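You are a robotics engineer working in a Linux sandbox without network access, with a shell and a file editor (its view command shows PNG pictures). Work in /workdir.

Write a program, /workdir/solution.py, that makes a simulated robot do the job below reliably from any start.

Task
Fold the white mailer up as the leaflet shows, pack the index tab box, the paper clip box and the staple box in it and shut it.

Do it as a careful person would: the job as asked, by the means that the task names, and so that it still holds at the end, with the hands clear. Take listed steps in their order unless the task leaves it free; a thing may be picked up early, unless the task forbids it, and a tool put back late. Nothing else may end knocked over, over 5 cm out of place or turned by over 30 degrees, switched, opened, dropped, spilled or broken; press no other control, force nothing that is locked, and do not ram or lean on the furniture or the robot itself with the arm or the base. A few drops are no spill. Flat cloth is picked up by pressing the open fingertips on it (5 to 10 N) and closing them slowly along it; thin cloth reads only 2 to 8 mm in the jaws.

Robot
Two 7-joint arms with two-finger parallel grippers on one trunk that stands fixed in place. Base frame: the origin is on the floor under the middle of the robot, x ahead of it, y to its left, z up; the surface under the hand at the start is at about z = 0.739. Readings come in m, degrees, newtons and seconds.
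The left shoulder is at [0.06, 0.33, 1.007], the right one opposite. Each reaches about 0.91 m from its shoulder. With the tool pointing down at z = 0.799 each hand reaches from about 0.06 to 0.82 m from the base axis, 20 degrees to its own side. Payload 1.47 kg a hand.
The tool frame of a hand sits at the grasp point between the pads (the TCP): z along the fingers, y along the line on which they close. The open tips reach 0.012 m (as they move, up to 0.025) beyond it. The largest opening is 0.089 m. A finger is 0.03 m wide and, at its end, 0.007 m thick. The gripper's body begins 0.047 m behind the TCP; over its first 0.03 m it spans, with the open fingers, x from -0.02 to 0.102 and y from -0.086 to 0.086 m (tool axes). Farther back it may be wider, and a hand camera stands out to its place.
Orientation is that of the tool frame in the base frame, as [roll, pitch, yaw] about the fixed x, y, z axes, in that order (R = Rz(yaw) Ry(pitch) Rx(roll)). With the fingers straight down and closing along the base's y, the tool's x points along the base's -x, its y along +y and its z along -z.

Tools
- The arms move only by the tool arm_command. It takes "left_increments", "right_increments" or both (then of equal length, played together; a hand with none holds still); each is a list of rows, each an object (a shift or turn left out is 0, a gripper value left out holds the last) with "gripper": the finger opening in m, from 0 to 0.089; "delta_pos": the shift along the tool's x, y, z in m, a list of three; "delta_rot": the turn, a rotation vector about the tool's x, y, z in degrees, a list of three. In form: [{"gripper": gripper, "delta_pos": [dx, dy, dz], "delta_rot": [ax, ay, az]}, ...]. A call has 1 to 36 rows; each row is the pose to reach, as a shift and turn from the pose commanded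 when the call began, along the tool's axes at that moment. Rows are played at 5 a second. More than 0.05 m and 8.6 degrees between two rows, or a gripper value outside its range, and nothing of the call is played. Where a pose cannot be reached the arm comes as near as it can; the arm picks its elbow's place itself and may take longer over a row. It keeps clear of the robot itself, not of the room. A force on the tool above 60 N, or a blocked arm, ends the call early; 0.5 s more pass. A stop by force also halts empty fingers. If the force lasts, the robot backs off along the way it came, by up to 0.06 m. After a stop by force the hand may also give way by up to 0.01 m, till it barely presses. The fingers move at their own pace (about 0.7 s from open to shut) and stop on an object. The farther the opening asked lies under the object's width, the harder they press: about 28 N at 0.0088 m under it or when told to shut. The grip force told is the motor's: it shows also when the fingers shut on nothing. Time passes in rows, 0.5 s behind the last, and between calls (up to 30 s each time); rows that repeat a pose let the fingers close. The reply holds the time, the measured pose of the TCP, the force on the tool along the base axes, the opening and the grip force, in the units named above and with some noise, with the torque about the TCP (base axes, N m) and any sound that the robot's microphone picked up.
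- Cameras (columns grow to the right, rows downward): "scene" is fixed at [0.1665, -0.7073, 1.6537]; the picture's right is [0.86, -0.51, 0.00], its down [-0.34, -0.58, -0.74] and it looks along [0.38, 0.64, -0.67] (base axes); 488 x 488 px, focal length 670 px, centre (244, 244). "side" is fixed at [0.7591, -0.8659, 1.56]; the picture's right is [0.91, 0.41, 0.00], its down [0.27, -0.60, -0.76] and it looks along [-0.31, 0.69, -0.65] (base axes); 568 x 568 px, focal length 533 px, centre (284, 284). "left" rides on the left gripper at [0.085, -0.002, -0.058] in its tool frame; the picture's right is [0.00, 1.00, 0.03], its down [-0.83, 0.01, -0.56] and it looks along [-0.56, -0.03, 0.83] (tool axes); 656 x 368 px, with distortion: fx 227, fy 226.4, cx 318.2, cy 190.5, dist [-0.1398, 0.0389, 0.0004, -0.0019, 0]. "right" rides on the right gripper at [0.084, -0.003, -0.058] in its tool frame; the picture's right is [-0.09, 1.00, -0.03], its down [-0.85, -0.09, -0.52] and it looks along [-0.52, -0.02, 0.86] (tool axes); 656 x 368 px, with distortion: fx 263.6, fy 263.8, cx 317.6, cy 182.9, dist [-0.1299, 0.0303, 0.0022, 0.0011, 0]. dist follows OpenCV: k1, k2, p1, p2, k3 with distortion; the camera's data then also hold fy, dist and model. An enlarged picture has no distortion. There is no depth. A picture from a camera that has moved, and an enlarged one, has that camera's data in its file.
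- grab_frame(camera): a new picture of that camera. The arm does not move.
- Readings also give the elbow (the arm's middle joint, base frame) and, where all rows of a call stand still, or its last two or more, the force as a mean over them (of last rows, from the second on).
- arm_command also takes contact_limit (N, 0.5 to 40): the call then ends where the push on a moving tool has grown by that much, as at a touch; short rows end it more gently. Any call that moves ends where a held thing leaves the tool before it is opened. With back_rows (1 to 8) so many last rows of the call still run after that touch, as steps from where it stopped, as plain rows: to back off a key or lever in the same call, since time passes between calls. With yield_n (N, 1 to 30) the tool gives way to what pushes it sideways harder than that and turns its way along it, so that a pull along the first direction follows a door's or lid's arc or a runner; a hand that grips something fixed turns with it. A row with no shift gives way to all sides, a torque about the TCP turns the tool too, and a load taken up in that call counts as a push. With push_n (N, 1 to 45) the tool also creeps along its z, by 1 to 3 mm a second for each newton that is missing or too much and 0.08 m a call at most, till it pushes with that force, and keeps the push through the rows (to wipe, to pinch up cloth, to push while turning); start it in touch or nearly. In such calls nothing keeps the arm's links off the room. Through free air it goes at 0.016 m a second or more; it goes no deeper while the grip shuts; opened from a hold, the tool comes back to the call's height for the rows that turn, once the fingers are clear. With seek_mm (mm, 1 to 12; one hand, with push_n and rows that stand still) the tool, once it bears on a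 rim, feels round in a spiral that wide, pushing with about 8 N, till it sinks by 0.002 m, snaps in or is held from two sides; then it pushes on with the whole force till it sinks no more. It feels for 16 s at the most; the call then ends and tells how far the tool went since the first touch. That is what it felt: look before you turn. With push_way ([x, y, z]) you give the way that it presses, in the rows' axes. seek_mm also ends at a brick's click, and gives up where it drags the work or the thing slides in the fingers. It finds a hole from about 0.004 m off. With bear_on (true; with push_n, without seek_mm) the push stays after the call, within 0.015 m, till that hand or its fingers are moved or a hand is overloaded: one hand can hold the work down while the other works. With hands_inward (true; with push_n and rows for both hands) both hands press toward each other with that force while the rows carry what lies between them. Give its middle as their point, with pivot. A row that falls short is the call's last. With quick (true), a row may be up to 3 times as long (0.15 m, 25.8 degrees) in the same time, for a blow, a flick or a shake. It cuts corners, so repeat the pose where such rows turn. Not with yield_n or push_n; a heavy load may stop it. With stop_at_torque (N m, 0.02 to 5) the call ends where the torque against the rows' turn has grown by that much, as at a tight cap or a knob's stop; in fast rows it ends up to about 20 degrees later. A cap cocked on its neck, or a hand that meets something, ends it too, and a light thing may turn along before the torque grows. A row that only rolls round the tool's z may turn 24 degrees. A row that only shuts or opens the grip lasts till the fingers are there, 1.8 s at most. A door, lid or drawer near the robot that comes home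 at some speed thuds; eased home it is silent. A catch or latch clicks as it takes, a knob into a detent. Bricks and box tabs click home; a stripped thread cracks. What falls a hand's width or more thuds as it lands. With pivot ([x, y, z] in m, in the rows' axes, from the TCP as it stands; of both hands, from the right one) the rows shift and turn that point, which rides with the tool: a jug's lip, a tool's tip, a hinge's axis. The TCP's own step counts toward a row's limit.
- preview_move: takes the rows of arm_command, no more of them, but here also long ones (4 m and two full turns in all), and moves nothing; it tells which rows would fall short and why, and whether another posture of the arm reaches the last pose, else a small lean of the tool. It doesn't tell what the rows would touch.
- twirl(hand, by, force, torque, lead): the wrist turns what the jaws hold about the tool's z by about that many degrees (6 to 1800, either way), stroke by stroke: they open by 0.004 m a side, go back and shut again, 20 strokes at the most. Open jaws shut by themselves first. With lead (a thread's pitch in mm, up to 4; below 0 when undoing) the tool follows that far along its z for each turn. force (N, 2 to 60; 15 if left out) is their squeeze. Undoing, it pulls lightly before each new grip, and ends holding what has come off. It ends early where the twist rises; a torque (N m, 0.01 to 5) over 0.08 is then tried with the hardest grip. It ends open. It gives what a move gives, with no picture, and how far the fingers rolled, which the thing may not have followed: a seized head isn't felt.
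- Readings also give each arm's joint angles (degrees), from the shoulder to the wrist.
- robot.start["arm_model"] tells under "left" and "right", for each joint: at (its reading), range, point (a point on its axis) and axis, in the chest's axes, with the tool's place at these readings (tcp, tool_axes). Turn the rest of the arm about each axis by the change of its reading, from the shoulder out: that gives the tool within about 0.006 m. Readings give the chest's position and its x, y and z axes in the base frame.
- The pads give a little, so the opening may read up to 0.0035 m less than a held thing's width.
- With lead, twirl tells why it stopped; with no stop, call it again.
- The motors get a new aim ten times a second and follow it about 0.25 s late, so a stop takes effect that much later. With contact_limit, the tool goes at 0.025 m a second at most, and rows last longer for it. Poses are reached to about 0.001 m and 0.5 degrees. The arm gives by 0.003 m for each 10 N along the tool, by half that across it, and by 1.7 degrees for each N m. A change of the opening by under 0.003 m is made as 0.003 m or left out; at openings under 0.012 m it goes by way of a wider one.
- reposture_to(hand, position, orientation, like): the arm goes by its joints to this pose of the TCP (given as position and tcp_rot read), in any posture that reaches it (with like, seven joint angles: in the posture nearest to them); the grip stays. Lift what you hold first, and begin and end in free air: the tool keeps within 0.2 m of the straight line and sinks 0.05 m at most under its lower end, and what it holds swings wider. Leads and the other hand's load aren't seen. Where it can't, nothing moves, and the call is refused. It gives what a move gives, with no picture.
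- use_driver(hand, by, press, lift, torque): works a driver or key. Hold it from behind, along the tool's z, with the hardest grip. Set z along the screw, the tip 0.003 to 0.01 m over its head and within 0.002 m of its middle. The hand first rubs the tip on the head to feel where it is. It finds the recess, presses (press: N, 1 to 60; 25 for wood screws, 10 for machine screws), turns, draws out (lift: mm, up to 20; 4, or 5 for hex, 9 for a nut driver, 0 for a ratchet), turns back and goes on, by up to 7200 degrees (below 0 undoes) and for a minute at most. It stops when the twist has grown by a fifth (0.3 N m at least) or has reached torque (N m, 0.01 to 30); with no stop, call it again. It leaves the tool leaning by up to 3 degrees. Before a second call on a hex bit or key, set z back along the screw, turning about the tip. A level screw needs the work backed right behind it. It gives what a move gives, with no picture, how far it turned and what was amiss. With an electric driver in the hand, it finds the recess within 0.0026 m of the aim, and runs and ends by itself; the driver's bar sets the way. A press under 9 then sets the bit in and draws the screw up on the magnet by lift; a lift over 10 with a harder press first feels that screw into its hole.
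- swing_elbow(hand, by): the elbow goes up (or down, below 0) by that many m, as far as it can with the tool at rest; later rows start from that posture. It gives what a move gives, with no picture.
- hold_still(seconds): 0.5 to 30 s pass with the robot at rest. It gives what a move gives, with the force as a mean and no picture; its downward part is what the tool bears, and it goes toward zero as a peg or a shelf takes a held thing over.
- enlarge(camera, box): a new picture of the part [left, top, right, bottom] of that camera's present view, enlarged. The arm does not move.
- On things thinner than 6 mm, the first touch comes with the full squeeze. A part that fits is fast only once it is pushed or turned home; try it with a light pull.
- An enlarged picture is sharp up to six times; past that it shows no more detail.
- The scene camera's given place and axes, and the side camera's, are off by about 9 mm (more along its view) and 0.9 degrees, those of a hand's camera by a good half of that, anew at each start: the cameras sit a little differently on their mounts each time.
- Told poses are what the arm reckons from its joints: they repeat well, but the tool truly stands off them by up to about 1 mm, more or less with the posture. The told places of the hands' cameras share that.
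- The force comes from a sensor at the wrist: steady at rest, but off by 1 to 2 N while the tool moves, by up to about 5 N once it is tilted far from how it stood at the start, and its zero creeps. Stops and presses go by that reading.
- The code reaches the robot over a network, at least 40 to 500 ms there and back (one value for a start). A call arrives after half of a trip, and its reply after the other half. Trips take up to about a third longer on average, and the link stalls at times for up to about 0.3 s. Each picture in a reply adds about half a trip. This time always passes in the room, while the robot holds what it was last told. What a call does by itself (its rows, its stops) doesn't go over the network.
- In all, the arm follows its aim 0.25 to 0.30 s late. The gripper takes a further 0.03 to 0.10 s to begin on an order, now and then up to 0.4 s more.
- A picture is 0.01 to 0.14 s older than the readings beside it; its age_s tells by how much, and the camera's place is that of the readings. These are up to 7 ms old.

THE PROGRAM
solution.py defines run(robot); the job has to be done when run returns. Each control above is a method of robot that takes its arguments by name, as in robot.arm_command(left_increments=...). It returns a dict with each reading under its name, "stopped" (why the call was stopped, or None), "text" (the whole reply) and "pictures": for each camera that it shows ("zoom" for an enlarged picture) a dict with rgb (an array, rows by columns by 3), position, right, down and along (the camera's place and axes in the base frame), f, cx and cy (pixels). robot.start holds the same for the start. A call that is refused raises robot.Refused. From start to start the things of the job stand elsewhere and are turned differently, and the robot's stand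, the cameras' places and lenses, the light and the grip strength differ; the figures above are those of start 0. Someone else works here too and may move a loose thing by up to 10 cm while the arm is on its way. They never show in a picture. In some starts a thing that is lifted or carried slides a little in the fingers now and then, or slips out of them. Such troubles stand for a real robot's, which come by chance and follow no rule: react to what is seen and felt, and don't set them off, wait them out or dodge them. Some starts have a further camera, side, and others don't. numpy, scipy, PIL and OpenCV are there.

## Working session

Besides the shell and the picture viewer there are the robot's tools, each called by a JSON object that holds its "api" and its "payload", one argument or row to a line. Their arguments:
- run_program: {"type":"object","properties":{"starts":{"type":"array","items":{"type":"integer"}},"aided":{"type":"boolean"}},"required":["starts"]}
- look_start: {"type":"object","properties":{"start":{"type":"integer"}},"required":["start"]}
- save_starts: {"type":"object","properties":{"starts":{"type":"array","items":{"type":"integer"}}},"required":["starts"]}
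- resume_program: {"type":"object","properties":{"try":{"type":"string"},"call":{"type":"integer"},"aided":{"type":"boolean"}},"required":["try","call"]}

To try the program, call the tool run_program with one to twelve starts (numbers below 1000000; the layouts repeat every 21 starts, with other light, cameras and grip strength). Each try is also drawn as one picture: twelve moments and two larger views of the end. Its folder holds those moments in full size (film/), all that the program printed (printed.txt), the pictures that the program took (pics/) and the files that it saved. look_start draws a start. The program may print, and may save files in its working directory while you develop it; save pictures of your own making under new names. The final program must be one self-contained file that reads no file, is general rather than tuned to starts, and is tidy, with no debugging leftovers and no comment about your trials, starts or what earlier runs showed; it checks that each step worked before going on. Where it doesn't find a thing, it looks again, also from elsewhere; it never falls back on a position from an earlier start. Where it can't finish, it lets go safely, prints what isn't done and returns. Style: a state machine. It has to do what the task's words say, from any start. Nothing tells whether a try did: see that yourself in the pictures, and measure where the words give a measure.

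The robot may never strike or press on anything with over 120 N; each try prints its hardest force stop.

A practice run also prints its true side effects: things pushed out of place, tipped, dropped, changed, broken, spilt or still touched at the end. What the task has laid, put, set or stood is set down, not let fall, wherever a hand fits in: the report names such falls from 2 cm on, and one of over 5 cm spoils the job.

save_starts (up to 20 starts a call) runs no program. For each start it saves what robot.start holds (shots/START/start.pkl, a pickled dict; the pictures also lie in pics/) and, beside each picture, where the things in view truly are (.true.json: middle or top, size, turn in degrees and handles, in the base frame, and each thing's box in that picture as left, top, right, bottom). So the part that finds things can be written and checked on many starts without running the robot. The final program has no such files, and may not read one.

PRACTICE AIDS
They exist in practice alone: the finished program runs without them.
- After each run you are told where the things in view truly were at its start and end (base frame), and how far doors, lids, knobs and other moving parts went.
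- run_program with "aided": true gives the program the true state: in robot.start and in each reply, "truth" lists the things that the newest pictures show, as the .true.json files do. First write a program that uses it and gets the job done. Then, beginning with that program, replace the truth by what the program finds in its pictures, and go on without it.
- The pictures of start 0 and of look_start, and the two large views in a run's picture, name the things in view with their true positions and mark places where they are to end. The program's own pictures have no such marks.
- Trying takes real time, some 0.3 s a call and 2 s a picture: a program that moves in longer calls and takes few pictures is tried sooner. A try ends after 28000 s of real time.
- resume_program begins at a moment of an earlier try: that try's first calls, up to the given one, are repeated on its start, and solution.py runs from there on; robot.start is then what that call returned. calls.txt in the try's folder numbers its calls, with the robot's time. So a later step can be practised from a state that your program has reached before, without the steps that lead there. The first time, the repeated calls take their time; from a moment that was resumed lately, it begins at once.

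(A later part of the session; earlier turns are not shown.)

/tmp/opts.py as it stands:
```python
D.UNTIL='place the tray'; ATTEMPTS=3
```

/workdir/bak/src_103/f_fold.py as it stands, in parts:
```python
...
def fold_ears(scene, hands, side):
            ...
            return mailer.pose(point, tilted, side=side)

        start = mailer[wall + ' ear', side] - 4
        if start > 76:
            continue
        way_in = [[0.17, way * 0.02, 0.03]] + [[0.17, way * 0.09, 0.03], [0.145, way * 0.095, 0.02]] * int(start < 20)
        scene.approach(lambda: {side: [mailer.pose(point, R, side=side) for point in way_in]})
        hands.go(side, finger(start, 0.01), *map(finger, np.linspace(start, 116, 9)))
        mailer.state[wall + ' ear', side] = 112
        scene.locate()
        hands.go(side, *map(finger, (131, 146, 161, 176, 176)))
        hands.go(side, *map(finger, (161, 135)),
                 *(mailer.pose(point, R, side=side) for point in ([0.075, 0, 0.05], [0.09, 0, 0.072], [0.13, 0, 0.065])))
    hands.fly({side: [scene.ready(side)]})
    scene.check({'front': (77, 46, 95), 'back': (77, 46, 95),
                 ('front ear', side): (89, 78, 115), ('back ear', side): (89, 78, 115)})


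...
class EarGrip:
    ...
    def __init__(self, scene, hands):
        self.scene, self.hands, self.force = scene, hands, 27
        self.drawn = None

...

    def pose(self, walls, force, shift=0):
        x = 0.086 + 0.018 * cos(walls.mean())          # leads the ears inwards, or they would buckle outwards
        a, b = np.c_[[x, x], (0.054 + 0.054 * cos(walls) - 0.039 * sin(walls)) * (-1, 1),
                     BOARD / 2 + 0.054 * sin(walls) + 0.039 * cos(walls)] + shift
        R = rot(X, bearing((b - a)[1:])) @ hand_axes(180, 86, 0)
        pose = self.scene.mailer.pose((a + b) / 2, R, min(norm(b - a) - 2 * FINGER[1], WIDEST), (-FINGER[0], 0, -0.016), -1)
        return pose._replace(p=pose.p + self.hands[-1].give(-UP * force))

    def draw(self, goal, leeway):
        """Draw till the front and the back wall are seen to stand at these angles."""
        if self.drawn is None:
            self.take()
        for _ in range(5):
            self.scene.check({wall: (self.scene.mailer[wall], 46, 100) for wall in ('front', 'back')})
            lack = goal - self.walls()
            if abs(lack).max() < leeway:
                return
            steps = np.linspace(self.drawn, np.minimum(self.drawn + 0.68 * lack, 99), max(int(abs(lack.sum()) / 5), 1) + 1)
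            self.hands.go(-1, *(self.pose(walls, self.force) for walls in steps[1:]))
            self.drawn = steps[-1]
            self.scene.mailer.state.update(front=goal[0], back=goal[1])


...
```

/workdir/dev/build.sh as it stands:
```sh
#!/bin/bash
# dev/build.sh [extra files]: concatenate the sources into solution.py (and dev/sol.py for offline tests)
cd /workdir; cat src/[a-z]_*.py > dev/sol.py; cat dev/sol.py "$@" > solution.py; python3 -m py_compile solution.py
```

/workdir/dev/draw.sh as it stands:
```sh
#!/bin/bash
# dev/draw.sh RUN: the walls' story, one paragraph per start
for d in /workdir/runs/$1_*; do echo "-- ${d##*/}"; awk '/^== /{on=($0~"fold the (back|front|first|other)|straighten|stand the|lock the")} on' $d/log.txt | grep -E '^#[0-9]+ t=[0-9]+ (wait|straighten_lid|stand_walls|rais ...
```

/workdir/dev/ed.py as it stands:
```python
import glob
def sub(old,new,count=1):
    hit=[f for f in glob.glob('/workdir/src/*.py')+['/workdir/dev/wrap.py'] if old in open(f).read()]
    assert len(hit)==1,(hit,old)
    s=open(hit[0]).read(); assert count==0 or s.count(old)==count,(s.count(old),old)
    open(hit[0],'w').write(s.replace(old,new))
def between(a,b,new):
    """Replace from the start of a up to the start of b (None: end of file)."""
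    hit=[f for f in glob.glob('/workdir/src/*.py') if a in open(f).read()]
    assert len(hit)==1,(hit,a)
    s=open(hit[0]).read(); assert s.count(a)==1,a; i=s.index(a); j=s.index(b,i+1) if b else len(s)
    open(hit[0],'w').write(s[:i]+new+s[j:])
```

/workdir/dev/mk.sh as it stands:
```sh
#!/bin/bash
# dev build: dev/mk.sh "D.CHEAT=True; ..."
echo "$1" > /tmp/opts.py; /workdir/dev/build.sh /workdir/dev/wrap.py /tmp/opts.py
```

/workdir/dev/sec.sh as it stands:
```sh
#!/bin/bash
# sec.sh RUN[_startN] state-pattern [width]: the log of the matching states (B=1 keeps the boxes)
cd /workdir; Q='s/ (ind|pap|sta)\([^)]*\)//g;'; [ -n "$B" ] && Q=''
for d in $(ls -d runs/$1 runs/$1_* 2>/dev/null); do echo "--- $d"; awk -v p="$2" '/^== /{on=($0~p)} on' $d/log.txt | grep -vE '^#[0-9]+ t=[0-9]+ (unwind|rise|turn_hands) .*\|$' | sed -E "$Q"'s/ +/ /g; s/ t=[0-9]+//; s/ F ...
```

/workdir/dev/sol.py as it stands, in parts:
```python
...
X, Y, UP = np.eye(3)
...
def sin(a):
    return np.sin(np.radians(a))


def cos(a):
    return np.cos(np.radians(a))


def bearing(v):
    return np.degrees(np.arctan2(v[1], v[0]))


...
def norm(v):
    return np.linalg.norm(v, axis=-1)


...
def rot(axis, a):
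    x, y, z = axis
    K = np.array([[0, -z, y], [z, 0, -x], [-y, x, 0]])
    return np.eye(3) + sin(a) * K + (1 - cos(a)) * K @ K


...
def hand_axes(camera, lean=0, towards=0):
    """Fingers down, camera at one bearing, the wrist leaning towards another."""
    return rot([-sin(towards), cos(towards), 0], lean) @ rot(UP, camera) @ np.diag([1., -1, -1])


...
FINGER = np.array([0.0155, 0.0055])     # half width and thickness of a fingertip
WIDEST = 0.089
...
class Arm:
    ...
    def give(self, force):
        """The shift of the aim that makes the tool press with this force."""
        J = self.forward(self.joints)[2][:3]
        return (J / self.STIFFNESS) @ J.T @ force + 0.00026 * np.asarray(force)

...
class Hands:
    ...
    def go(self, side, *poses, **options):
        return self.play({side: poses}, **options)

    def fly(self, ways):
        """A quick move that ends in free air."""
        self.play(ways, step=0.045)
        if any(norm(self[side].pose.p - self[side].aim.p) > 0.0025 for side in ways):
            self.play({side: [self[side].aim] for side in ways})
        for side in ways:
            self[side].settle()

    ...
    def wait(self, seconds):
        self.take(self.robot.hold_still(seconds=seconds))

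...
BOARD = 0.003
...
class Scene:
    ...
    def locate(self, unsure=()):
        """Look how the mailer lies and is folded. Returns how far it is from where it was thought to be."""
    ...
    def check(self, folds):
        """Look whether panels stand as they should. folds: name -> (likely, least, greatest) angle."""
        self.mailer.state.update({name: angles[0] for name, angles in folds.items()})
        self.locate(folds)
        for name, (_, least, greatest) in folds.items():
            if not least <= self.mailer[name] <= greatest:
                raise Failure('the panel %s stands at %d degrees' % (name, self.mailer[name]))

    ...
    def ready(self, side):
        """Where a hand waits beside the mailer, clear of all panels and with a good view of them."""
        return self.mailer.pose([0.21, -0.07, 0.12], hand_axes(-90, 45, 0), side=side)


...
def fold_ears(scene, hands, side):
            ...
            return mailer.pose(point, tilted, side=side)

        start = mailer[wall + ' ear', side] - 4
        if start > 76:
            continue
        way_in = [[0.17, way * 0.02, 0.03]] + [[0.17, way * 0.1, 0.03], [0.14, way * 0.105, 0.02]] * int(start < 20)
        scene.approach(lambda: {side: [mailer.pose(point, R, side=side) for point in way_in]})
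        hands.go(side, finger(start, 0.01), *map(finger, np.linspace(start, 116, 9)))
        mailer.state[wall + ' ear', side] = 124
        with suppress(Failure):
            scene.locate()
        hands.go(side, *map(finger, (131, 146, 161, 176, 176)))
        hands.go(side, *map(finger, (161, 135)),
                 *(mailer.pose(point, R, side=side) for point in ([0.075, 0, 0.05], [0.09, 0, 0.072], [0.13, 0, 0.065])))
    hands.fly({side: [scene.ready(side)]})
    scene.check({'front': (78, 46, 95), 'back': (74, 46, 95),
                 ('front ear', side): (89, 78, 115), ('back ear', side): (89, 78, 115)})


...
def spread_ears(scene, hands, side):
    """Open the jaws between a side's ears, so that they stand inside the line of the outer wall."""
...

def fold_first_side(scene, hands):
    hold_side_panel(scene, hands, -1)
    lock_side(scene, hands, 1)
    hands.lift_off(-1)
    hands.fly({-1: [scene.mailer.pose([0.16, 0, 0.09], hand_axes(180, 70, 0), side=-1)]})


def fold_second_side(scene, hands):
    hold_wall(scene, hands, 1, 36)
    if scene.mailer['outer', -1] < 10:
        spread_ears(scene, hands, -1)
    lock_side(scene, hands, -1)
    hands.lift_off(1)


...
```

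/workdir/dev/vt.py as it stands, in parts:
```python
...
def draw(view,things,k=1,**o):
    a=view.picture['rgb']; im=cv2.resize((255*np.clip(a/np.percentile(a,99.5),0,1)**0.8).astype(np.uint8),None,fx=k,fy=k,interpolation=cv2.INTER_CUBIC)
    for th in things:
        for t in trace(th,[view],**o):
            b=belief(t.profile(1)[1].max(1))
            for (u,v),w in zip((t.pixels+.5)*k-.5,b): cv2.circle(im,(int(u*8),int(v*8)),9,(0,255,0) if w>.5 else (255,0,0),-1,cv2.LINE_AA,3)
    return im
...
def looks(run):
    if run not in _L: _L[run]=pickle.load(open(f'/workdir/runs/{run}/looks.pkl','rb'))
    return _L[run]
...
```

{"api": "run_program", "payload": {
  "starts": [163,149,82,76],
  "aided": true
}}

```text
start 163: the program ran to its end; ended at 538 s after 307 calls; force stops 0; side effects: none; picture: runs/106_start163/film.png
truly, at the start (base frame, m): white mailer middle [0.547, 0.064, 0.747], turned 75.0 degrees; index tab box middle [0.861, -0.062, 0.754], turned -39.0 degrees; white mailer inside top [0.543, 0.065, 0.749], turned 75.0 degrees; paper clip box middle [0.587, 0.354, 0.754], turned 56.0 degrees; staple box middle [0.793, -0.363, 0.754], turned -168.0 degrees; white mailer left inner wall middle [0.495, -0.126, 0.747], turned to 0.0 degrees (shut 90.0, open 0.0); white mailer left wall top middle [0.504, -0.092, 0.747], turned to 0.0 degrees (shut 90.0, open 0.0); white mailer right lid wing middle [0.409, 0.211, 0.747], turned to 0.0 degrees (shut 90.0, open 0.0); white mailer right back ear middle [0.495, 0.196, 0.747], turned to 0.0 degrees (shut 90.0, open 0.0); white mailer left outer wall middle [0.514, -0.058, 0.747], turned to -0.0 degrees (shut 90.0, open 0.0); white mailer lid middle [0.381, 0.109, 0.747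], turned to -0.0 degrees (shut 90.0, open 0.0); white mailer back wall middle [0.463, 0.087, 0.747], turned to -0.0 degrees (shut 90.0, open 0.0); white mailer left back ear middle [0.435, -0.023, 0.747], turned to 0.0 degrees (shut 90.0, open 0.0); white mailer tuck flap middle [0.303, 0.131, 0.747], turned to -0.0 degrees (shut 90.0, open 0.0); white mailer left front ear middle [0.599, -0.068, 0.747], turned to -0.0 degrees (shut 90.0, open 0.0); white mailer right outer wall middle [0.58, 0.185, 0.747], turned to -0.0 degrees (shut 90.0, open 0.0)
truly, at the end (base frame, m): white mailer middle [0.552, -0.002, 0.747], turned 96.0 degrees; index tab box middle [0.702, -0.241, 0.754], turned -54.0 degrees; white mailer inside top [0.548, -0.003, 0.749], turned 96.0 degrees; paper clip box middle [0.591, 0.391, 0.754], turned 60.0 degrees; staple box middle [0.701, -0.39, 0.754], turned -171.0 degrees; white mailer right inner wall middle [0.532, 0.194, 0.747], turned to -0.0 degrees (shut 90.0, open 0.0); white mailer right wall top middle [0.536, 0.159, 0.747], turned to 0.2 degrees (shut 90.0, open 0.0); white mailer right outer wall middle [0.539, 0.123, 0.747], turned to -0.0 degrees (shut 90.0, open 0.0); white mailer right back ear middle [0.473, 0.104, 0.775], turned to -5.2 degrees (shut 90.0, open 0.0); white mailer right lid wing middle [0.448, 0.094, 0.858], turned to 1.4 degrees (shut 90.0, open 0.0); white mailer right front ear middle [0.624, 0.119, 0.757], turned to -0.0 degrees (shut 90.0, open 0.0); white mailer lid middle [0.458, -0.012, 0.857], turned to 6.8 degrees (shut 90.0, open 0.0); white mailer back wall middle [0.485, -0.009, 0.777], turned to 67.0 degrees (shut 90.0, open 0.0); white mailer front wall middle [0.636, 0.006, 0.758], turned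 to 18.7 degrees (shut 90.0, open 0.0); white mailer left inner wall middle [0.571, -0.198, 0.747], turned to -0.0 degrees (shut 90.0, open 0.0); white mailer tuck flap middle [0.436, -0.014, 0.935], turned to -0.0 degrees (shut 90.0, open 0.0)
truly, parts that move: white mailer left inner wall turns from 90 (shut) to 0 (open) degrees: 0 at the start, 0 to 0 on the way, -0 at the end; white mailer left wall top turns from 90 (shut) to 0 (open) degrees: 0 at the start, 0 to 0.5 on the way, 0.4 at the end; white mailer right lid wing turns from 90 (shut) to 0 (open) degrees: 0 at the start, 0 to 1.5 on the way, 1.4 at the end; white mailer right back ear turns from 90 (shut) to 0 (open) degrees: 0 at the start, -18.5 to 0 on the way, -5.2 at the end; white mailer left outer wall turns from 90 (shut) to 0 (open) degrees: -0 at the start, -0.1 to -0 on the way, 0 at the end; white mailer lid turns from 90 (shut) to 0 (open) degrees: -0 at the start, -0 to 13.3 on the way, 6.8 at the end; white mailer back wall turns from 90 (shut) to 0 (open) degrees: -0 at the start, -0 to 145.6 on the way, 67 at the end; white mailer left back ear turns from 90 (shut) to 0 (open) degrees: 0 at the start, -18.4 to 0 on the way, -5 at the end
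Could not fold the front wall: the panel front stands at 19 degrees.
Could not fold the front wall: the panel front stands at 18 degrees.
Could not fold the front wall: the panel front stands at 18 degrees.
Not done: fold the front wall, fold the first ears, fold the other ears, stand the walls up, lock the first side, lock the other side, place the tray, pack the index tab box, pack the paper clip box, pack the staple box, fold the wings, fold the tuck flap, tuck the flap in, press the lid home.

start 149: the program ran to its end; ended at 756 s after 433 calls; force stops 0; side effects: none; picture: runs/106_start149/film.png
truly, at the start (base frame, m): white mailer middle [0.675, 0.019, 0.75], turned 116.0 degrees; index tab box middle [0.771, -0.277, 0.757], turned -175.0 degrees; white mailer inside top [0.672, 0.018, 0.752], turned 116.0 degrees; paper clip box middle [0.654, 0.344, 0.758], turned 121.0 degrees; staple box middle [0.622, -0.222, 0.757], turned -146.0 degrees; white mailer right lid wing middle [0.475, 0.039, 0.75], turned to 0.0 degrees (shut 90.0, open 0.0); white mailer right back ear middle [0.549, 0.084, 0.75], turned to 0.0 degrees (shut 90.0, open 0.0); white mailer tuck flap middle [0.449, -0.092, 0.75], turned to -0.0 degrees (shut 90.0, open 0.0); white mailer right inner wall middle [0.588, 0.196, 0.75], turned to 0.0 degrees (shut 90.0, open 0.0); white mailer right wall top middle [0.604, 0.165, 0.75], turned to 0.0 degrees (shut 90.0, open 0.0); white mailer left lid wing middle [0.568, -0.151, 0.75], turned to 0.0 degrees (shut 90.0, open 0.0); white mailer lid middle [0.522, -0.056, 0.75], turned to -0.0 degrees (shut 90.0, open 0.0); white mailer right outer wall middle [0.62, 0.132, 0.75], turned to -0.0 degrees (shut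 90.0, open 0.0); white mailer back wall middle [0.598, -0.019, 0.75], turned to -0.0 degrees (shut 90.0, open 0.0); white mailer left back ear middle [0.649, -0.12, 0.75], turned to 0.0 degrees (shut 90.0, open 0.0); white mailer right front ear middle [0.701, 0.159, 0.75], turned to -0.0 degrees (shut 90.0, open 0.0)
truly, at the end (base frame, m): white mailer middle [0.539, -0.008, 0.751], turned 92.0 degrees; index tab box middle [0.701, -0.329, 0.757], turned -179.0 degrees; white mailer inside top [0.535, -0.008, 0.752], turned 92.0 degrees; paper clip box middle [0.654, 0.344, 0.758], turned 121.0 degrees; staple box middle [0.61, -0.429, 0.757], turned -167.0 degrees; white mailer left wall top middle [0.542, -0.098, 0.815], turned to 94.9 degrees (shut 90.0, open 0.0); white mailer right wall top middle [0.536, 0.082, 0.815], turned to 93.8 degrees (shut 90.0, open 0.0); white mailer right lid wing middle [0.482, 0.096, 0.868], turned to 0.4 degrees (shut 90.0, open 0.0); white mailer left lid wing middle [0.489, -0.116, 0.868], turned to 1.2 degrees (shut 90.0, open 0.0); white mailer left inner wall middle [0.542, -0.095, 0.783], turned to 85.5 degrees (shut 90.0, open 0.0); white mailer left outer wall middle [0.542, -0.102, 0.783], turned to 89.6 degrees (shut 90.0, open 0.0); white mailer left front ear middle [0.572, -0.097, 0.782], turned to 89.5 degrees (shut 90.0, open 0.0); white mailer right outer wall middle [0.536, 0.085, 0.783], turned to 89.6 degrees (shut 90.0, open 0.0); white mailer right inner wall middle [0.536, 0.078, 0.783], turned to 85.6 degrees (shut 90.0, open 0.0); white mailer right front ear middle [0.566, 0.083, 0.782], turned to 89.5 degrees (shut 90.0, open 0.0); white mailer left back ear middle [0.511, -0.099, 0.782], turned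 to 89.5 degrees (shut 90.0, open 0.0)
truly, parts that move: white mailer right lid wing turns from 90 (shut) to 0 (open) degrees: 0 at the start, 0 to 1.5 on the way, 0.4 at the end; white mailer right back ear turns from 90 (shut) to 0 (open) degrees: 0 at the start, -28.4 to 172 on the way, 90 at the end; white mailer tuck flap turns from 90 (shut) to 0 (open) degrees: -0 at the start, -0 to -0 on the way, 0 at the end; white mailer right inner wall turns from 90 (shut) to 0 (open) degrees: 0 at the start, 0 to 109.3 on the way, 85.6 at the end; white mailer right wall top turns from 90 (shut) to 0 (open) degrees: 0 at the start, 0 to 99.2 on the way, 93.8 at the end; white mailer left lid wing turns from 90 (shut) to 0 (open) degrees: 0 at the start, 0 to 3.5 on the way, 1.2 at the end; white mailer lid turns from 90 (shut) to 0 (open) degrees: -0 at the start, -0 to 15.2 on the way, 2.1 at the end; white mailer right outer wall turns from 90 (shut) to 0 (open) degrees: -0 at the start, -0 to 90.4 on the way, 89.6 at the end
Could not lock the first side: the mailer is not seen as it should be.

start 82: the program ran to its end; ended at 759 s after 452 calls; force stops 3, the hardest at 118 N; side effects: none; picture: runs/106_start82/film.png
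truly, at the start (base frame, m): white mailer middle [0.518, -0.089, 0.75], turned -105.0 degrees; index tab box middle [0.602, -0.426, 0.757], turned -107.0 degrees; white mailer inside top [0.522, -0.09, 0.752], turned -105.0 degrees; paper clip box middle [0.849, -0.23, 0.757], turned 19.0 degrees; staple box middle [0.559, 0.209, 0.757], turned 7.0 degrees; white mailer left front ear middle [0.466, 0.043, 0.75], turned to -0.0 degrees (shut 90.0, open 0.0); white mailer left outer wall middle [0.551, 0.033, 0.75], turned to -0.0 degrees (shut 90.0, open 0.0); white mailer left wall top middle [0.56, 0.067, 0.75], turned to 0.0 degrees (shut 90.0, open 0.0); white mailer front wall middle [0.435, -0.066, 0.75], turned to 0.0 degrees (shut 90.0, open 0.0); white mailer left inner wall middle [0.57, 0.101, 0.75], turned to 0.0 degrees (shut 90.0, open 0.0); white mailer left back ear middle [0.63, -0.001, 0.75], turned to 0.0 degrees (shut 90.0, open 0.0); white mailer right inner wall middle [0.466, -0.279, 0.75], turned to 0.0 degrees (shut 90.0, open 0.0); white mailer right wall top middle [0.475, -0.245, 0.75], turned to 0.0 degrees (shut 90.0, open 0.0); white mailer right outer wall middle [0.485, -0.21, 0.75], turned to -0.0 degrees (shut 90.0, open 0.0); white mailer back wall middle [0.602, -0.111, 0.75], turned to -0.0 degrees (shut 90.0, open 0.0); white mailer right front ear middle [0.406, -0.176, 0.75], turned to -0.0 degrees (shut 90.0, open 0.0)
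truly, at the end (base frame, m): white mailer middle [0.516, 0.188, 0.75], turned 98.0 degrees; index tab box middle [0.602, -0.426, 0.757], turned -107.0 degrees; white mailer inside top [0.512, 0.187, 0.752], turned 98.0 degrees; paper clip box middle [0.661, -0.57, 0.757], turned -11.0 degrees; staple box middle [0.6, 0.299, 0.757], turned 17.0 degrees; white mailer right lid wing middle [0.453, 0.286, 0.867], turned to 0.7 degrees (shut 90.0, open 0.0); white mailer right wall top middle [0.504, 0.277, 0.815], turned to 94.0 degrees (shut 90.0, open 0.0); white mailer right outer wall middle [0.504, 0.28, 0.783], turned to 89.6 degrees (shut 90.0, open 0.0); white mailer right front ear middle [0.535, 0.281, 0.782], turned to 89.5 degrees (shut 90.0, open 0.0); white mailer right inner wall middle [0.505, 0.273, 0.783], turned to 85.4 degrees (shut 90.0, open 0.0); white mailer tuck flap middle [0.476, 0.182, 0.948], turned to 0.7 degrees (shut 90.0, open 0.0); white mailer right back ear middle [0.474, 0.273, 0.782], turned to 89.5 degrees (shut 90.0, open 0.0); white mailer lid middle [0.467, 0.181, 0.867], turned to 8.2 degrees (shut 90.0, open 0.0); white mailer front wall middle [0.571, 0.195, 0.782], turned to 88.1 degrees (shut 90.0, open 0.0); white mailer left lid wing middle [0.482, 0.076, 0.867], turned to 1.5 degrees (shut 90.0, open 0.0); white mailer left inner wall middle [0.541, 0.006, 0.799], turned to 17.4 degrees (shut 90.0, open 0.0)
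truly, parts that move: white mailer left front ear turns from 90 (shut) to 0 (open) degrees: -0 at the start, -29.2 to 172 on the way, 93.4 at the end; white mailer left outer wall turns from 90 (shut) to 0 (open) degrees: -0 at the start, -0.3 to 52.3 on the way, 52.3 at the end; white mailer left wall top turns from 90 (shut) to 0 (open) degrees: 0 at the start, 0 to 12.6 on the way, 6.7 at the end; white mailer front wall turns from 90 (shut) to 0 (open) degrees: 0 at the start, 0 to 149.1 on the way, 88.1 at the end; white mailer left inner wall turns from 90 (shut) to 0 (open) degrees: 0 at the start, 0 to 42.2 on the way, 17.4 at the end; white mailer left back ear turns from 90 (shut) to 0 (open) degrees: 0 at the start, -25.9 to 168.8 on the way, 91 at the end; white mailer right inner wall turns from 90 (shut) to 0 (open) degrees: 0 at the start, 0 to 110.4 on the way, 85.4 at the end; white mailer right wall top turns from 90 (shut) to 0 (open) degrees: 0 at the start, 0 to 94.9 on the way, 94 at the end
Could not make room: the box has slipped out of the fingers.
Could not fold the first ears: the panel ('back ear', -1) stands at 45 degrees.
Could not lock the other side: an arm was stopped: stopped in row 24 (left hand): the force on the tool passed its limit at 118 N (the readings are from after the stop); the commanded pose is now the measured one.
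Could not lock the other side: an arm was stopped: stopped in row 25 (left hand): the force on the tool passed its limit at 103 N (the readings are from after the stop); the commanded pose is now the measured one.
Could not lock the other side: an arm was stopped: stopped in row 23 (left hand): the force on the tool passed its limit at 62 N (the readings are from after the stop); the commanded pose is now the measured one.
Not done: lock the other side, place the tray, pack the index tab box, pack the paper clip box, pack the staple box, fold the wings, fold the tuck flap, tuck the flap in, press the lid home.

start 76: the program ran to its end; ended at 702 s after 399 calls; force stops 0; side effects: none; picture: runs/106_start76/film.png
truly, at the start (base frame, m): white mailer middle [0.62, -0.024, 0.74], turned 144.0 degrees; index tab box middle [0.562, 0.354, 0.746], turned -103.0 degrees; white mailer inside top [0.618, -0.028, 0.742], turned 144.0 degrees; paper clip box middle [0.707, -0.211, 0.747], turned -171.0 degrees; staple box middle [0.611, -0.335, 0.747], turned -94.0 degrees; white mailer tuck flap middle [0.473, -0.23, 0.74], turned to -0.0 degrees (shut 90.0, open 0.0); white mailer left lid wing middle [0.607, -0.225, 0.74], turned to 0.0 degrees (shut 90.0, open 0.0); white mailer lid middle [0.52, -0.164, 0.74], turned to -0.0 degrees (shut 90.0, open 0.0); white mailer left back ear middle [0.663, -0.16, 0.74], turned to 0.0 degrees (shut 90.0, open 0.0); white mailer back wall middle [0.57, -0.095, 0.74], turned to -0.0 degrees (shut 90.0, open 0.0); white mailer right lid wing middle [0.434, -0.102, 0.74], turned to 0.0 degrees (shut 90.0, open 0.0); white mailer right inner wall middle [0.46, 0.09, 0.74], turned to 0.0 degrees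 (shut 90.0, open 0.0); white mailer right wall top middle [0.489, 0.07, 0.74], turned to 0.0 degrees (shut 90.0, open 0.0); white mailer right back ear middle [0.478, -0.027, 0.74], turned to 0.0 degrees (shut 90.0, open 0.0); white mailer right outer wall middle [0.518, 0.049, 0.74], turned to -0.0 degrees (shut 90.0, open 0.0); white mailer right front ear middle [0.577, 0.111, 0.74], turned to -0.0 degrees (shut 90.0, open 0.0)
truly, at the end (base frame, m): white mailer middle [0.528, -0.006, 0.74], turned 92.0 degrees; index tab box middle [0.562, 0.354, 0.746], turned -103.0 degrees; white mailer inside top [0.524, -0.006, 0.742], turned 92.0 degrees; paper clip box middle [0.701, -0.44, 0.747], turned 168.0 degrees; staple box middle [0.562, -0.43, 0.747], turned -105.0 degrees; white mailer left wall top middle [0.531, -0.096, 0.805], turned to 94.9 degrees (shut 90.0, open 0.0); white mailer right wall top middle [0.525, 0.085, 0.805], turned to 93.1 degrees (shut 90.0, open 0.0); white mailer right lid wing middle [0.477, 0.099, 0.857], turned to 1.0 degrees (shut 90.0, open 0.0); white mailer left lid wing middle [0.483, -0.113, 0.857], turned to -1.1 degrees (shut 90.0, open 0.0); white mailer left inner wall middle [0.531, -0.092, 0.773], turned to 85.5 degrees (shut 90.0, open 0.0); white mailer left outer wall middle [0.531, -0.099, 0.773], turned to 89.6 degrees (shut 90.0, open 0.0); white mailer left front ear middle [0.562, -0.095, 0.772], turned to 89.5 degrees (shut 90.0, open 0.0); white mailer right outer wall middle [0.525, 0.088, 0.773], turned to 89.6 degrees (shut 90.0, open 0.0); white mailer right inner wall middle [0.525, 0.081, 0.773], turned to 86.3 degrees (shut 90.0, open 0.0); white mailer right front ear middle [0.555, 0.086, 0.772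], turned to 89.5 degrees (shut 90.0, open 0.0); white mailer left back ear middle [0.501, -0.097, 0.772], turned to 89.5 degrees (shut 90.0, open 0.0)
truly, parts that move: white mailer tuck flap turns from 90 (shut) to 0 (open) degrees: -0 at the start, -0 to 0.4 on the way, 0.4 at the end; white mailer left lid wing turns from 90 (shut) to 0 (open) degrees: 0 at the start, -1.2 to 2.7 on the way, -1.1 at the end; white mailer lid turns from 90 (shut) to 0 (open) degrees: -0 at the start, -0 to 25.3 on the way, 7.8 at the end; white mailer left back ear turns from 90 (shut) to 0 (open) degrees: 0 at the start, -23.8 to 170.1 on the way, 89.5 at the end; white mailer back wall turns from 90 (shut) to 0 (open) degrees: -0 at the start, -0 to 146.5 on the way, 88.1 at the end; white mailer right lid wing turns from 90 (shut) to 0 (open) degrees: 0 at the start, 0 to 2.7 on the way, 1 at the end; white mailer right inner wall turns from 90 (shut) to 0 (open) degrees: 0 at the start, 0 to 109.6 on the way, 86.3 at the end; white mailer right wall top turns from 90 (shut) to 0 (open) degrees: 0 at the start, 0 to 97.6 on the way, 93.1 at the end
Could not lock the first side: the mailer is not seen as it should be.
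```

```bash
cd /workdir && dev/draw.sh 106 1100; dev/sec.sh 106_start163 'straighten|fold the front' 150 | head -16;  dev/sec.sh 106_start76 'lock the first' 150 | grep -B4 -A3 FAILED
```

```text
-- 106_start149
wait be+=-28 b=148; check b=88/88 lid=2/2;straighten b=71; check b=70/71 lid=2/1;wait fe+=-28 f=148; check f=88/88 lid=2/1; check f=80/81 b=69/70; check f=77/78 b=73/74;stand be+=92; check f=89/78 b=89/74;stand b=87 f=88; check f=88/88 b=87/87;!! FAILURE lock the first side : the mailer is not seen as it should be;stand b=90; check f=88/88 b=90/90; check f=88/88 b=90/90; check f=89/87 b=87/88;raise r+=4;fold_rim r+=35;fold_rim r+=95;fold_rim r+=48;roll r+=79;roll r+=98;pinch r+=88;pinch r+=86;pinch r+=79;pinch r+=73;pinch r+=72;pinch r+=69;pinch r+=75;pinch r+=77;lock r+=79;lock CLICK r+=95;raise r-=6;fold_rim r-=35;fold_rim r-=86;fold_rim r-=43;roll r-=74;roll r-=91;roll r-=99;pinch r-=93;pinch r-=91;pinch r-=81;pinch r-=79;pinch r-=74;pinch r-=69;pinch r-=75;pinch r-=77;pinch r-=78;lock CLICK r-=95;

-- 106_start163
wait be+=-11 b=142; check b=84/84 lid=7/8;wait be+=-16 b=145; check b=86/86 lid=7/7;wait be+=-18 b=146; check b=87/87 lid=8/8;straighten lid=7 b=67; check b=68/67 lid=4/7;!! FAILURE fold the f wall : the panel front stands at 19 degrees;!! FAILURE fold the f wall : the panel front stands at 18 degrees;!! FAILURE fold the f wall : the panel front stands at 18 degrees;

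-- 106_start76
wait b=146 be+=-24; check b=87/88 lid=9/8;straighten lid=8 b=66; check b=68/66 lid=5/8;wait fe+=-24 f=147; check f=87/87 lid=6/8; check f=77/76 b=75/76; check f=71/71 b=81/82;stand be+=86 fe+=87; check f=90/71 b=88/82;stand be+=88 fe+=89; check f=89/71 b=88/82;stand b=87 f=86; check f=86/86 b=86/87;!! FAILURE lock the first side : the mailer is not seen as it should be;stand b=90 f=88; check f=89/88 b=90/90;stand be-=88; check f=89/89 b=91/90;stand fe-=85; check f=89/89 b=89/89; check f=88/88 b=86/87;raise r+=4;fold_rim r+=30 be+=91 fe+=91;fold_rim r+=93 be+=89;fold_rim r+=46;roll r+=78;roll r+=94;roll r+=98;pinch r+=70;pinch r+=79;lock CLICK r+=94;raise r-=7;fold_rim r-=40;fold_rim r-=99;fold_rim r-=50;roll r-=80;roll r-=99;pinch r-=70;pinch r-=79;lock CLICK r-=95;

-- 106_start82
wait b=145 be+=-20; check b=87/87 lid=10/10;wait b=147 be+=-26; check b=90/89 lid=8/10;straighten b=65; check b=68/66 lid=2/9;wait f=145 fe+=-18; check f=86/86 lid=5/9;wait f=149 fe+=-29; check f=88/89 lid=5/9;!! FAILURE fold the first ears : the panel ('b ear', -1) stands at 45 degrees; check f=71/71 b=78/79; check f=72/72 b=82/83; check f=90/72 b=89/83;stand b=88 fe+=84 be+=82; check f=88/72 b=87/88;stand f=86 b=86; check f=86/86 b=85/86;raise r+=5;fold_rim r+=29 fe+=109 be+=104;fold_rim r+=88 fe+=96 be+=95;fold_rim r+=44 fe+=90 be+=81;roll r+=76;roll r+=86;roll r+=88;roll r+=94;pinch r+=70;pinch r+=78;lock CLICK r+=95;raise b=88;raise r-=8;!! FAILURE lock the other side : an arm was stopped: stopped in row 24 (left hand): the force on the tool passed its limit at 118 N (the readings are from after the stop); the commanded pose is now the measured one;raise r-=5;!! FAILURE lock the other side : an arm was stopped: stopped in row 25 (left hand): the force on the tool passed its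 limit at 103 N (the readings are from after the stop); the commanded pose is now the measured one;raise r-

--- runs/106_start163
== straighten the lid call 245
#246 straighten_lid R(-36.8 -123.4 119.9) right SHORT: row 2 (row 2: the arm is stretched; short by 0.013 m and 3.0 degrees)
#247 straighten_lid R(-29.4 116.6 209.0) | lid=7 back=67
#248 straighten_lid R(-31.3 -114.7 126.5) right SHORT: row 6 (row 6: the arm is stretched; short by 0.021 m and 1.0 degrees)
 look32 0.87 err(-0.1 0.9 -0.1) be-=-6/-18
 check back=68/67 lid=4/7
== fold the front wall call 250
#251 fold_wall R(-24.3 -115.3 119.0) right SHORT: row 1 (row 1: the arm is stretched; short by 0.02 m and 5.0 degrees)
#252 fold_wall R(15.5 -117.4 33.8) right SHORT: row 4 (row 4: the arm is stretched; short by 0.031 m and 5.0 degrees)
#253 wait
#254 fold_wall R(29.9 -83.6 52.5)
#255 fold_wall R(-209.3 -69.8 120.5)
 look33 0.86 err(-0.4 0.2 -0.2) be-=-7/-18
 CHECK FAILED the panel front stands at 19 degrees
!! FAILURE fold the front wall : the panel front stands at 19 degrees
 look44 0.78 err(-0.3 -0.6 -0.4) 
 check i+=20/18
#291 raise_side L(269.9 -14.4 31.7)
#292 raise_side L(95.0 -14.2 91.2) | be+=89 o+=85 o-=8
 LOOK45 FAILED
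 CHECK FAILED the mailer is not seen as it should be
!! FAILURE lock the first side : the mailer is not seen as it should be
#295 let_go L(140.6 -22.9 174.1) | o-=-0
#296 let_go R(-190.6 2.1 85.0) | o-=3
```

```bash
cd /workdir && cat > /tmp/v.py <<'E'
import pickle,cv2,numpy as np,sys
L=pickle.load(open('/workdir/runs/103_start163/looks.pkl','rb'))
ims=[]
for i in (45,46,47):
    row=[]
    for k,(p,m,h) in enumerate(L[i]['views']):
        im=cv2.imdecode(p['rgb'],1)[:,:,::-1]
        im=im[150:368,170:470] if k else im[100:318,0:300]
        row.append(cv2.resize(np.clip(255*(im/255.)**0.6,0,255).astype('uint8'),None,fx=1.8,fy=1.8,interpolation=cv2.INTER_CUBIC))
    ims.append(np.vstack(row))
cv2.imwrite('/tmp/v.png',np.hstack(ims))
E
dev/py /tmp/v.py; for r in 100_start163 101_start163 101_start82 101_start76; do echo $r; dev/sec.sh $r 'lock the first' 130 | grep -E ' draw ' | head -5; done
```

```text
100_start163
#304 draw R(-74.7 10.3 79.7) F(-1 -1 28) o79.5
#307 draw R(-76.5 3.1 74.4) F(-2 -1 20) o49.2 | back=79 be-=85 fe-=85 front=80
#316 draw R(-78.3 3.0 70.2) F(-2 -1 15) o48.3 | y=-1 yaw=84 o+=90
#355 draw R(-78.2 10.3 66.5) F(0 0 2) o63.3 | x=551 y=11 o-=12 back=64 be-=48 fe-=52 o+=51 front=80
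#379 draw R(-78.0 13.0 66.0) F(-1 0 2) o69.3 | x=548 y=5 o-=11 back=61 be-=43 fe-=52 front=78
101_start163
#313 draw R(-77.4 4.5 79.6) F(-1 -1 24) o76.5
#316 draw R(-76.4 2.2 70.2) F(-1 -0 13) o51.3 | y=-1 back=87 be-=70 fe-=74
#319 draw R(-77.1 3.1 66.4) F(0 0 3) o60.3 | x=549 y=34 yaw=86 o-=7 be-=36 fe-=44 o+=-2 r+=-0 i+=13
#360 draw R(-81.8 6.8 67.5) F(-0 -0 2) o87.6 | x=564 y=32 yaw=84 o-=4 be-=30 fe-=44
#384 draw R(-80.2 11.6 67.3) F(0 0 3) o75.9 | x=587 yaw=79 be-=28 fe-=60 front=90
101_start82
#307 draw R(-77.8 3.4 79.8) F(-1 -4 24) o76.4
#310 draw R(-75.0 1.4 74.6) F(-1 -3 19) o49.2 | fe-=93 front=79 be-=90 back=78
#319 draw R(-73.9 0.8 71.2) F(-2 -3 18) o39.6 | fe-=94 be-=92 be+=89
#322 draw R(-73.8 0.8 70.2) F(-1 -3 16) o36.0
101_start76
#278 draw R(-77.6 1.4 79.9) F(-1 -0 26) o76.9 | back=63
#281 draw R(-74.6 0.5 75.4) F(-1 -1 23) o48.4 | be-=92 back=78 front=77 fe-=95
#290 draw R(-74.2 0.9 71.5) F(-2 -1 20) o39.2 | i+=25
#293 draw R(-73.9 1.0 69.9) F(-2 -1 19) o35.6 | be+=89 fe-=95
```

View /tmp/v.png

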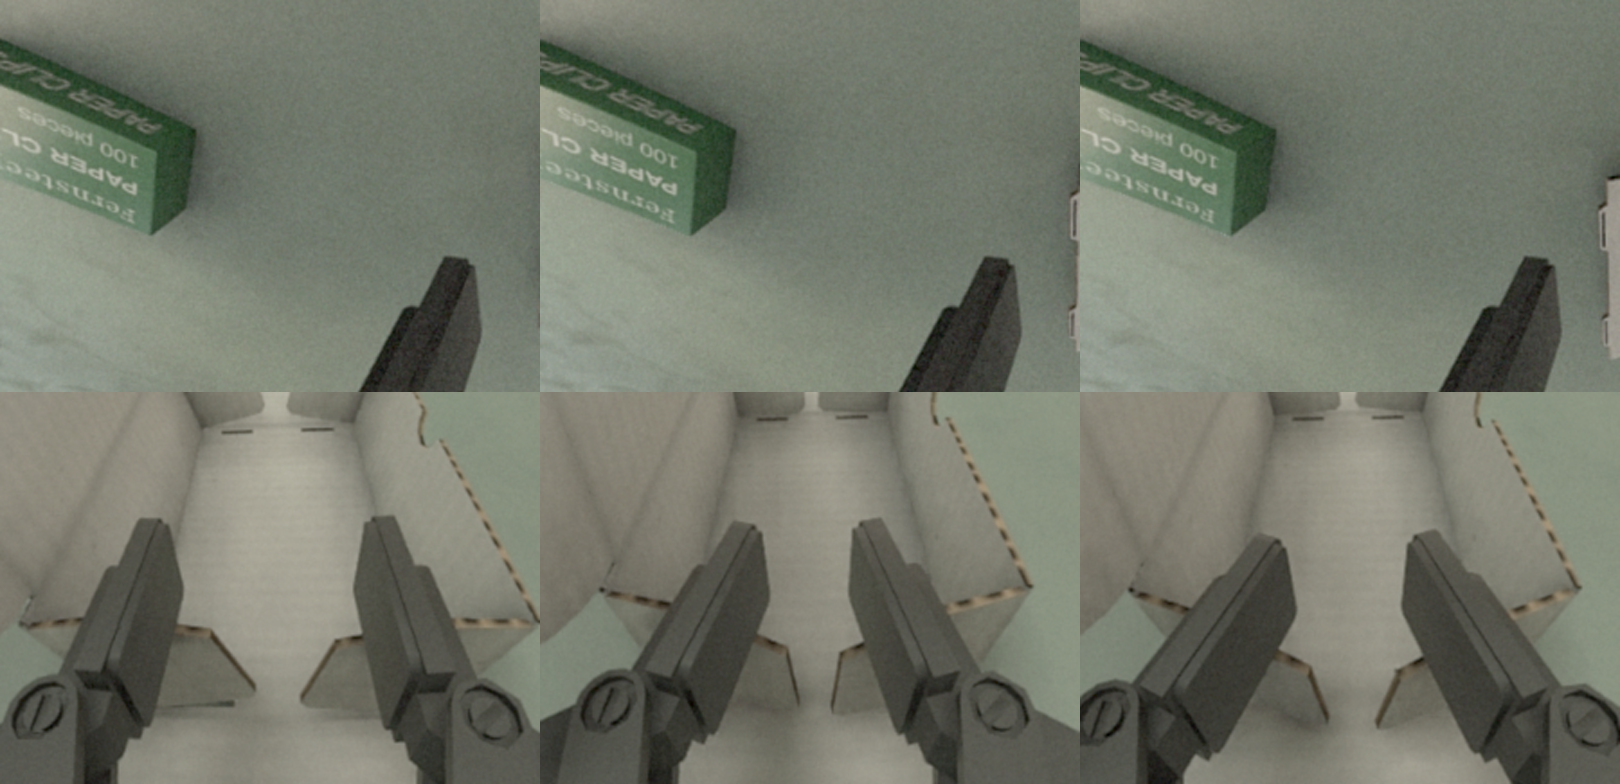

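```bash
cd /workdir && cp -r src bak/src_106 && cp bak/src_103/*.py src/
cat > /tmp/e3.py <<'E'
from ed import *
between("    def pose(self, walls, force, shift=0):","    def draw(self, goal",'''    def pose(self, walls, force, shift=0):
        """The ears are met high on the slant and far from the fingertips, which would curl inwards."""
        a, b = np.c_[[0.0905] * 2, (0.054 + 0.058 * cos(walls) - 0.032 * sin(walls)) * (-1, 1),
                     BOARD / 2 + 0.058 * sin(walls) + 0.032 * cos(walls)] + shift
        R = rot(X, bearing((b - a)[1:])) @ hand_axes(180, 86, 0)
        pose = self.scene.mailer.pose((a + b) / 2, R, min(norm(b - a) - 2 * FINGER[1], WIDEST), (-0.014, 0, -0.023), -1)
        return pose._replace(p=pose.p + self.hands[-1].give(-UP * force))

''')
sub("scene, hands, 27","scene, hands, 25")
sub("self.drawn + 0.68 * lack","self.drawn + 0.85 * lack")
sub("""        mailer.state[wall + ' ear', side] = 112
        scene.locate()
""","""        mailer.state[wall + ' ear', side] = 124
        with suppress(Failure):
            scene.locate()
""")
sub('''def fold_first_side(''','''def push_lid_back(scene, hands):
    """A lid that leans over the tray has its wing in the way of the rising side."""
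    mailer = scene.mailer

    def finger(x, y):
        return mailer.pose([x, y, 0.15], hand_axes(180, 55, -25), side=-1)

    hands.fly({-1: [finger(0.14, 0), finger(0.06, 0.015)]})
    hands.go(-1, finger(0.06, 0.066), step=0.015)
    hands.wait(3)
    hands.fly({-1: [finger(0.06, 0.015), finger(0.15, 0), scene.ready(-1)]})
    scene.check({'lid': (0, -15, 6)})


def fold_first_side(''')
sub("""            spread_ears(scene, hands, -1)
""","""            spread_ears(scene, hands, -1)
        push_lid_back(scene, hands)
""")
E
dev/py /tmp/e3.py && dev/mk.sh "D.RESUME=('103_start163','lock the first side'); D.UNTIL='place the tray'; D.ONCE=True"
```

```text
(no output)
```

{"api": "resume_program", "payload": {
  "try": "103_start163",
  "call": 288,
  "aided": true
}}

```text
start 163: the program ran to its end; ended at 572 s after 113 calls; force stops 0; side effects: none; picture: runs/107_start163/film.png
truly, at the start (base frame, m): white mailer middle [0.547, 0.064, 0.747], turned 75.0 degrees; index tab box middle [0.861, -0.062, 0.754], turned -39.0 degrees; white mailer inside top [0.543, 0.065, 0.749], turned 75.0 degrees; paper clip box middle [0.587, 0.354, 0.754], turned 56.0 degrees; staple box middle [0.793, -0.363, 0.754], turned -168.0 degrees; white mailer left inner wall middle [0.495, -0.126, 0.747], turned to 0.0 degrees (shut 90.0, open 0.0); white mailer left wall top middle [0.504, -0.092, 0.747], turned to 0.0 degrees (shut 90.0, open 0.0); white mailer right lid wing middle [0.409, 0.211, 0.747], turned to 0.0 degrees (shut 90.0, open 0.0); white mailer right back ear middle [0.495, 0.196, 0.747], turned to 0.0 degrees (shut 90.0, open 0.0); white mailer left outer wall middle [0.514, -0.058, 0.747], turned to -0.0 degrees (shut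 90.0, open 0.0); white mailer lid middle [0.381, 0.109, 0.747], turned to -0.0 degrees (shut 90.0, open 0.0); white mailer back wall middle [0.463, 0.087, 0.747], turned to -0.0 degrees (shut 90.0, open 0.0); white mailer left back ear middle [0.435, -0.023, 0.747], turned to 0.0 degrees (shut 90.0, open 0.0); white mailer tuck flap middle [0.303, 0.131, 0.747], turned to -0.0 degrees (shut 90.0, open 0.0); white mailer left front ear middle [0.599, -0.068, 0.747], turned to -0.0 degrees (shut 90.0, open 0.0); white mailer right outer wall middle [0.58, 0.185, 0.747], turned to -0.0 degrees (shut 90.0, open 0.0)
truly, at the end (base frame, m): white mailer middle [0.531, -0.006, 0.747], turned 79.0 degrees; index tab box middle [0.701, -0.242, 0.754], turned -55.0 degrees; white mailer inside top [0.527, -0.006, 0.749], turned 79.0 degrees; paper clip box middle [0.591, 0.391, 0.754], turned 60.0 degrees; staple box middle [0.702, -0.39, 0.754], turned -171.0 degrees; white mailer left wall top middle [0.514, -0.095, 0.812], turned to 93.8 degrees (shut 90.0, open 0.0); white mailer right wall top middle [0.548, 0.082, 0.812], turned to 93.6 degrees (shut 90.0, open 0.0); white mailer right lid wing middle [0.502, 0.107, 0.865], turned to 0.2 degrees (shut 90.0, open 0.0); white mailer left lid wing middle [0.462, -0.101, 0.864], turned to -0.1 degrees (shut 90.0, open 0.0); white mailer left inner wall middle [0.515, -0.091, 0.78], turned to 85.6 degrees (shut 90.0, open 0.0); white mailer left outer wall middle [0.514, -0.098, 0.78], turned to 89.6 degrees (shut 90.0, open 0.0); white mailer left front ear middle [0.544, -0.101, 0.779], turned to 89.5 degrees (shut 90.0, open 0.0); white mailer right outer wall middle [0.549, 0.085, 0.78], turned to 89.6 degrees (shut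 90.0, open 0.0); white mailer right inner wall middle [0.548, 0.078, 0.78], turned to 85.7 degrees (shut 90.0, open 0.0); white mailer left back ear middle [0.485, -0.089, 0.779], turned to 89.5 degrees (shut 90.0, open 0.0); white mailer lid middle [0.482, 0.003, 0.864], turned to 5.2 degrees (shut 90.0, open 0.0)
truly, parts that move: white mailer left inner wall turns from 90 (shut) to 0 (open) degrees: 0 at the start, 0 to 108.8 on the way, 85.6 at the end; white mailer left wall top turns from 90 (shut) to 0 (open) degrees: 0 at the start, 0 to 99 on the way, 93.8 at the end; white mailer right lid wing turns from 90 (shut) to 0 (open) degrees: 0 at the start, 0 to 0.2 on the way, 0.2 at the end; white mailer right back ear turns from 90 (shut) to 0 (open) degrees: 0 at the start, 0 to 90.4 on the way, 89.6 at the end; white mailer left outer wall turns from 90 (shut) to 0 (open) degrees: -0 at the start, -0.1 to 90.5 on the way, 89.6 at the end; white mailer lid turns from 90 (shut) to 0 (open) degrees: -0 at the start, -0.7 to 7.7 on the way, 5.2 at the end; white mailer back wall turns from 90 (shut) to 0 (open) degrees: -0 at the start, -0 to 88 on the way, 88 at the end; white mailer left back ear turns from 90 (shut) to 0 (open) degrees: 0 at the start, 0 to 97.4 on the way, 89.5 at the end
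```

```bash
cd /workdir && dev/sec.sh 107_start163 'lock the' 150 | grep -vE 'feel_desk|pry|approach|^ look|hold_wall' | cut -c1-140
```

```text
--- runs/107_start163
== lock the first side call 288
 check i+=19/18
#308 lift_off R(-142.1 1.7 32.6) | x=542
#312 draw R(-66.4 2.2 77.6) F(-1 -2 24) o67.2 | back=75
 check front=76/76 back=73/75
#315 draw R(-65.9 1.5 75.9) F(-0 -1 22) o55.2 | y=-10 front=80 back=81
 check front=81/80 back=80/81
#318 raise_side L(270.4 -13.7 32.3)
#319 raise_side L(95.6 -13.7 91.0) | fe-=91 i+=25 r+=5 o+=85
 check o+=83/85
 check front=80/80 back=82/82
#324 draw R(-66.1 1.1 73.4) F(-1 -1 22) o42.3 | be-=95 i+=23
 check front=87/80 back=87/82
#327 fold_rim L(80.8 -16.0 79.9) F(5 -1 4) | y=-13 yaw=86 fe-=93 i+=34 r+=22 o+=90
#328 fold_rim L(69.7 -15.5 63.6) F(-0 -1 5) | i+=25 r+=96
#329 fold_rim L(180.0 -13.3 62.8) | be-=96 i+=18 r+=48 front=86 back=87 o+=50
#330 roll_side L(203.1 -13.3 45.2) o55.2
#331 roll_side L(67.2 -14.6 49.1) o55.2 | i+=28 r+=81 o+=89
#332 roll_side L(71.5 -13.6 32.3) o44.7 | fe-=95 i+=36 r+=98
#333 roll_side L(80.6 -13.9 21.5) F(-2 -0 2) o25.2/2 | i+=64
#334 pinch_side L(80.0 -12.4 9.6) F(-2 1 -0) o34.5/1
#335 pinch_side L(90.1 -12.4 10.1) F(0 1 2) o9.3/26 | y=-11 fe-=92 be-=94 i+=110 r+=70
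#336 pinch_side L(90.0 -12.2 9.3) o13.2 | i+=99 r+=80
#337 pinch_side L(82.8 -12.2 83.0) o50.4 heard: click, click | fe-=90 be-=92
#340 lock_side L(88.1 -11.6 71.0)
#341 lock_side L(87.8 -11.3 67.2) F(-1 2 29) | i+=86 r+=95
#342 lock_side L(88.9 -12.3 85.5)
#343 lift_off R(-67.8 2.0 103.0) o46.5 | x=538 y=-6 yaw=83 fe-=89
#344 release R(-127.4 2.1 102.8) o46.5
== lock the other side call 344
#353 spread_ears R(-115.3 0.7 28.4) o8.7
#354 spread_ears R(-150.4 0.4 70.6) o20.1 | fe-=92 o+=90
#355 push_lid_back R(-61.1 14.5 149.9) | be-=95 front=88
#356 push_lid_back R(-59.7 65.7 150.8) | x=530 yaw=79 lid=-1
#357 wait
#358 push_lid_back R(-209.6 -70.1 120.7) | lid=5
 check lid=2/5
 check i-=17/17
#379 raise_side R(-270.5 -14.5 31.3)
#380 raise_side R(-94.2 -14.0 92.0) | r-=5 i-=24 o-=86
 check o-=84/86
#383 fold_rim R(-80.2 -16.3 79.3) F(-6 -0 4) | x=535 y=-3 r-=31 i-=34 o-=90
#384 fold_rim R(-69.0 -14.4 62.3) F(-1 1 5) | r-=94 i-=27
#385 fold_rim R(-179.8 -14.2 63.1) | r-=46 i-=18 o-=48
#386 roll_side R(-202.2 -13.4 46.2) o55.2
#387 roll_side R(-67.9 -14.2 50.5) F(-3 -0 2) o55.5/2 | r-=78 i-=27 o-=90
#388 roll_side R(-72.3 -14.3 33.7) o44.4/1 stopped in row 2 (right hand): the held thing left the tool | r-=98 i-=33
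#389 roll_side L(93.5 -14.1 66.5) F(2 -1 20)
#390 roll_side R(-72.8 -14.5 33.2) F(-1 0 2) o44.4/1
#391 roll_side R(-82.2 -14.4 23.0) F(-2 0 3) o26.1/2 | i-=60
#392 pinch_side R(-80.1 -11.9 9.6) o33.9/1 | y=-5 i-=57 be-=92
#393 pinch_side R(-92.4 -12.5 8.9) F(-4 0 2) o9.6/25 | r-=71 i-=109 fe-=90 be-=90
#394 pinch_side R(-90.3 -12.6 8.9) F(-2 0 -1) o13.5/1 heard: click, click | x=533 r-=80 i-=99
#395 pinch_side R(-82.8 -12.5 82.6) o50.4
#398 lock_side R(-88.9 -12.5 71.6)
#399 lock_side R(-87.7 -11.6 67.3) F(-1 2 29) | r-=95 i-=86
#400 lock_side R(-88.7 -11.7 85.8)
#401 lift_off L(93.0 -13.1 95.3) | x=531
```

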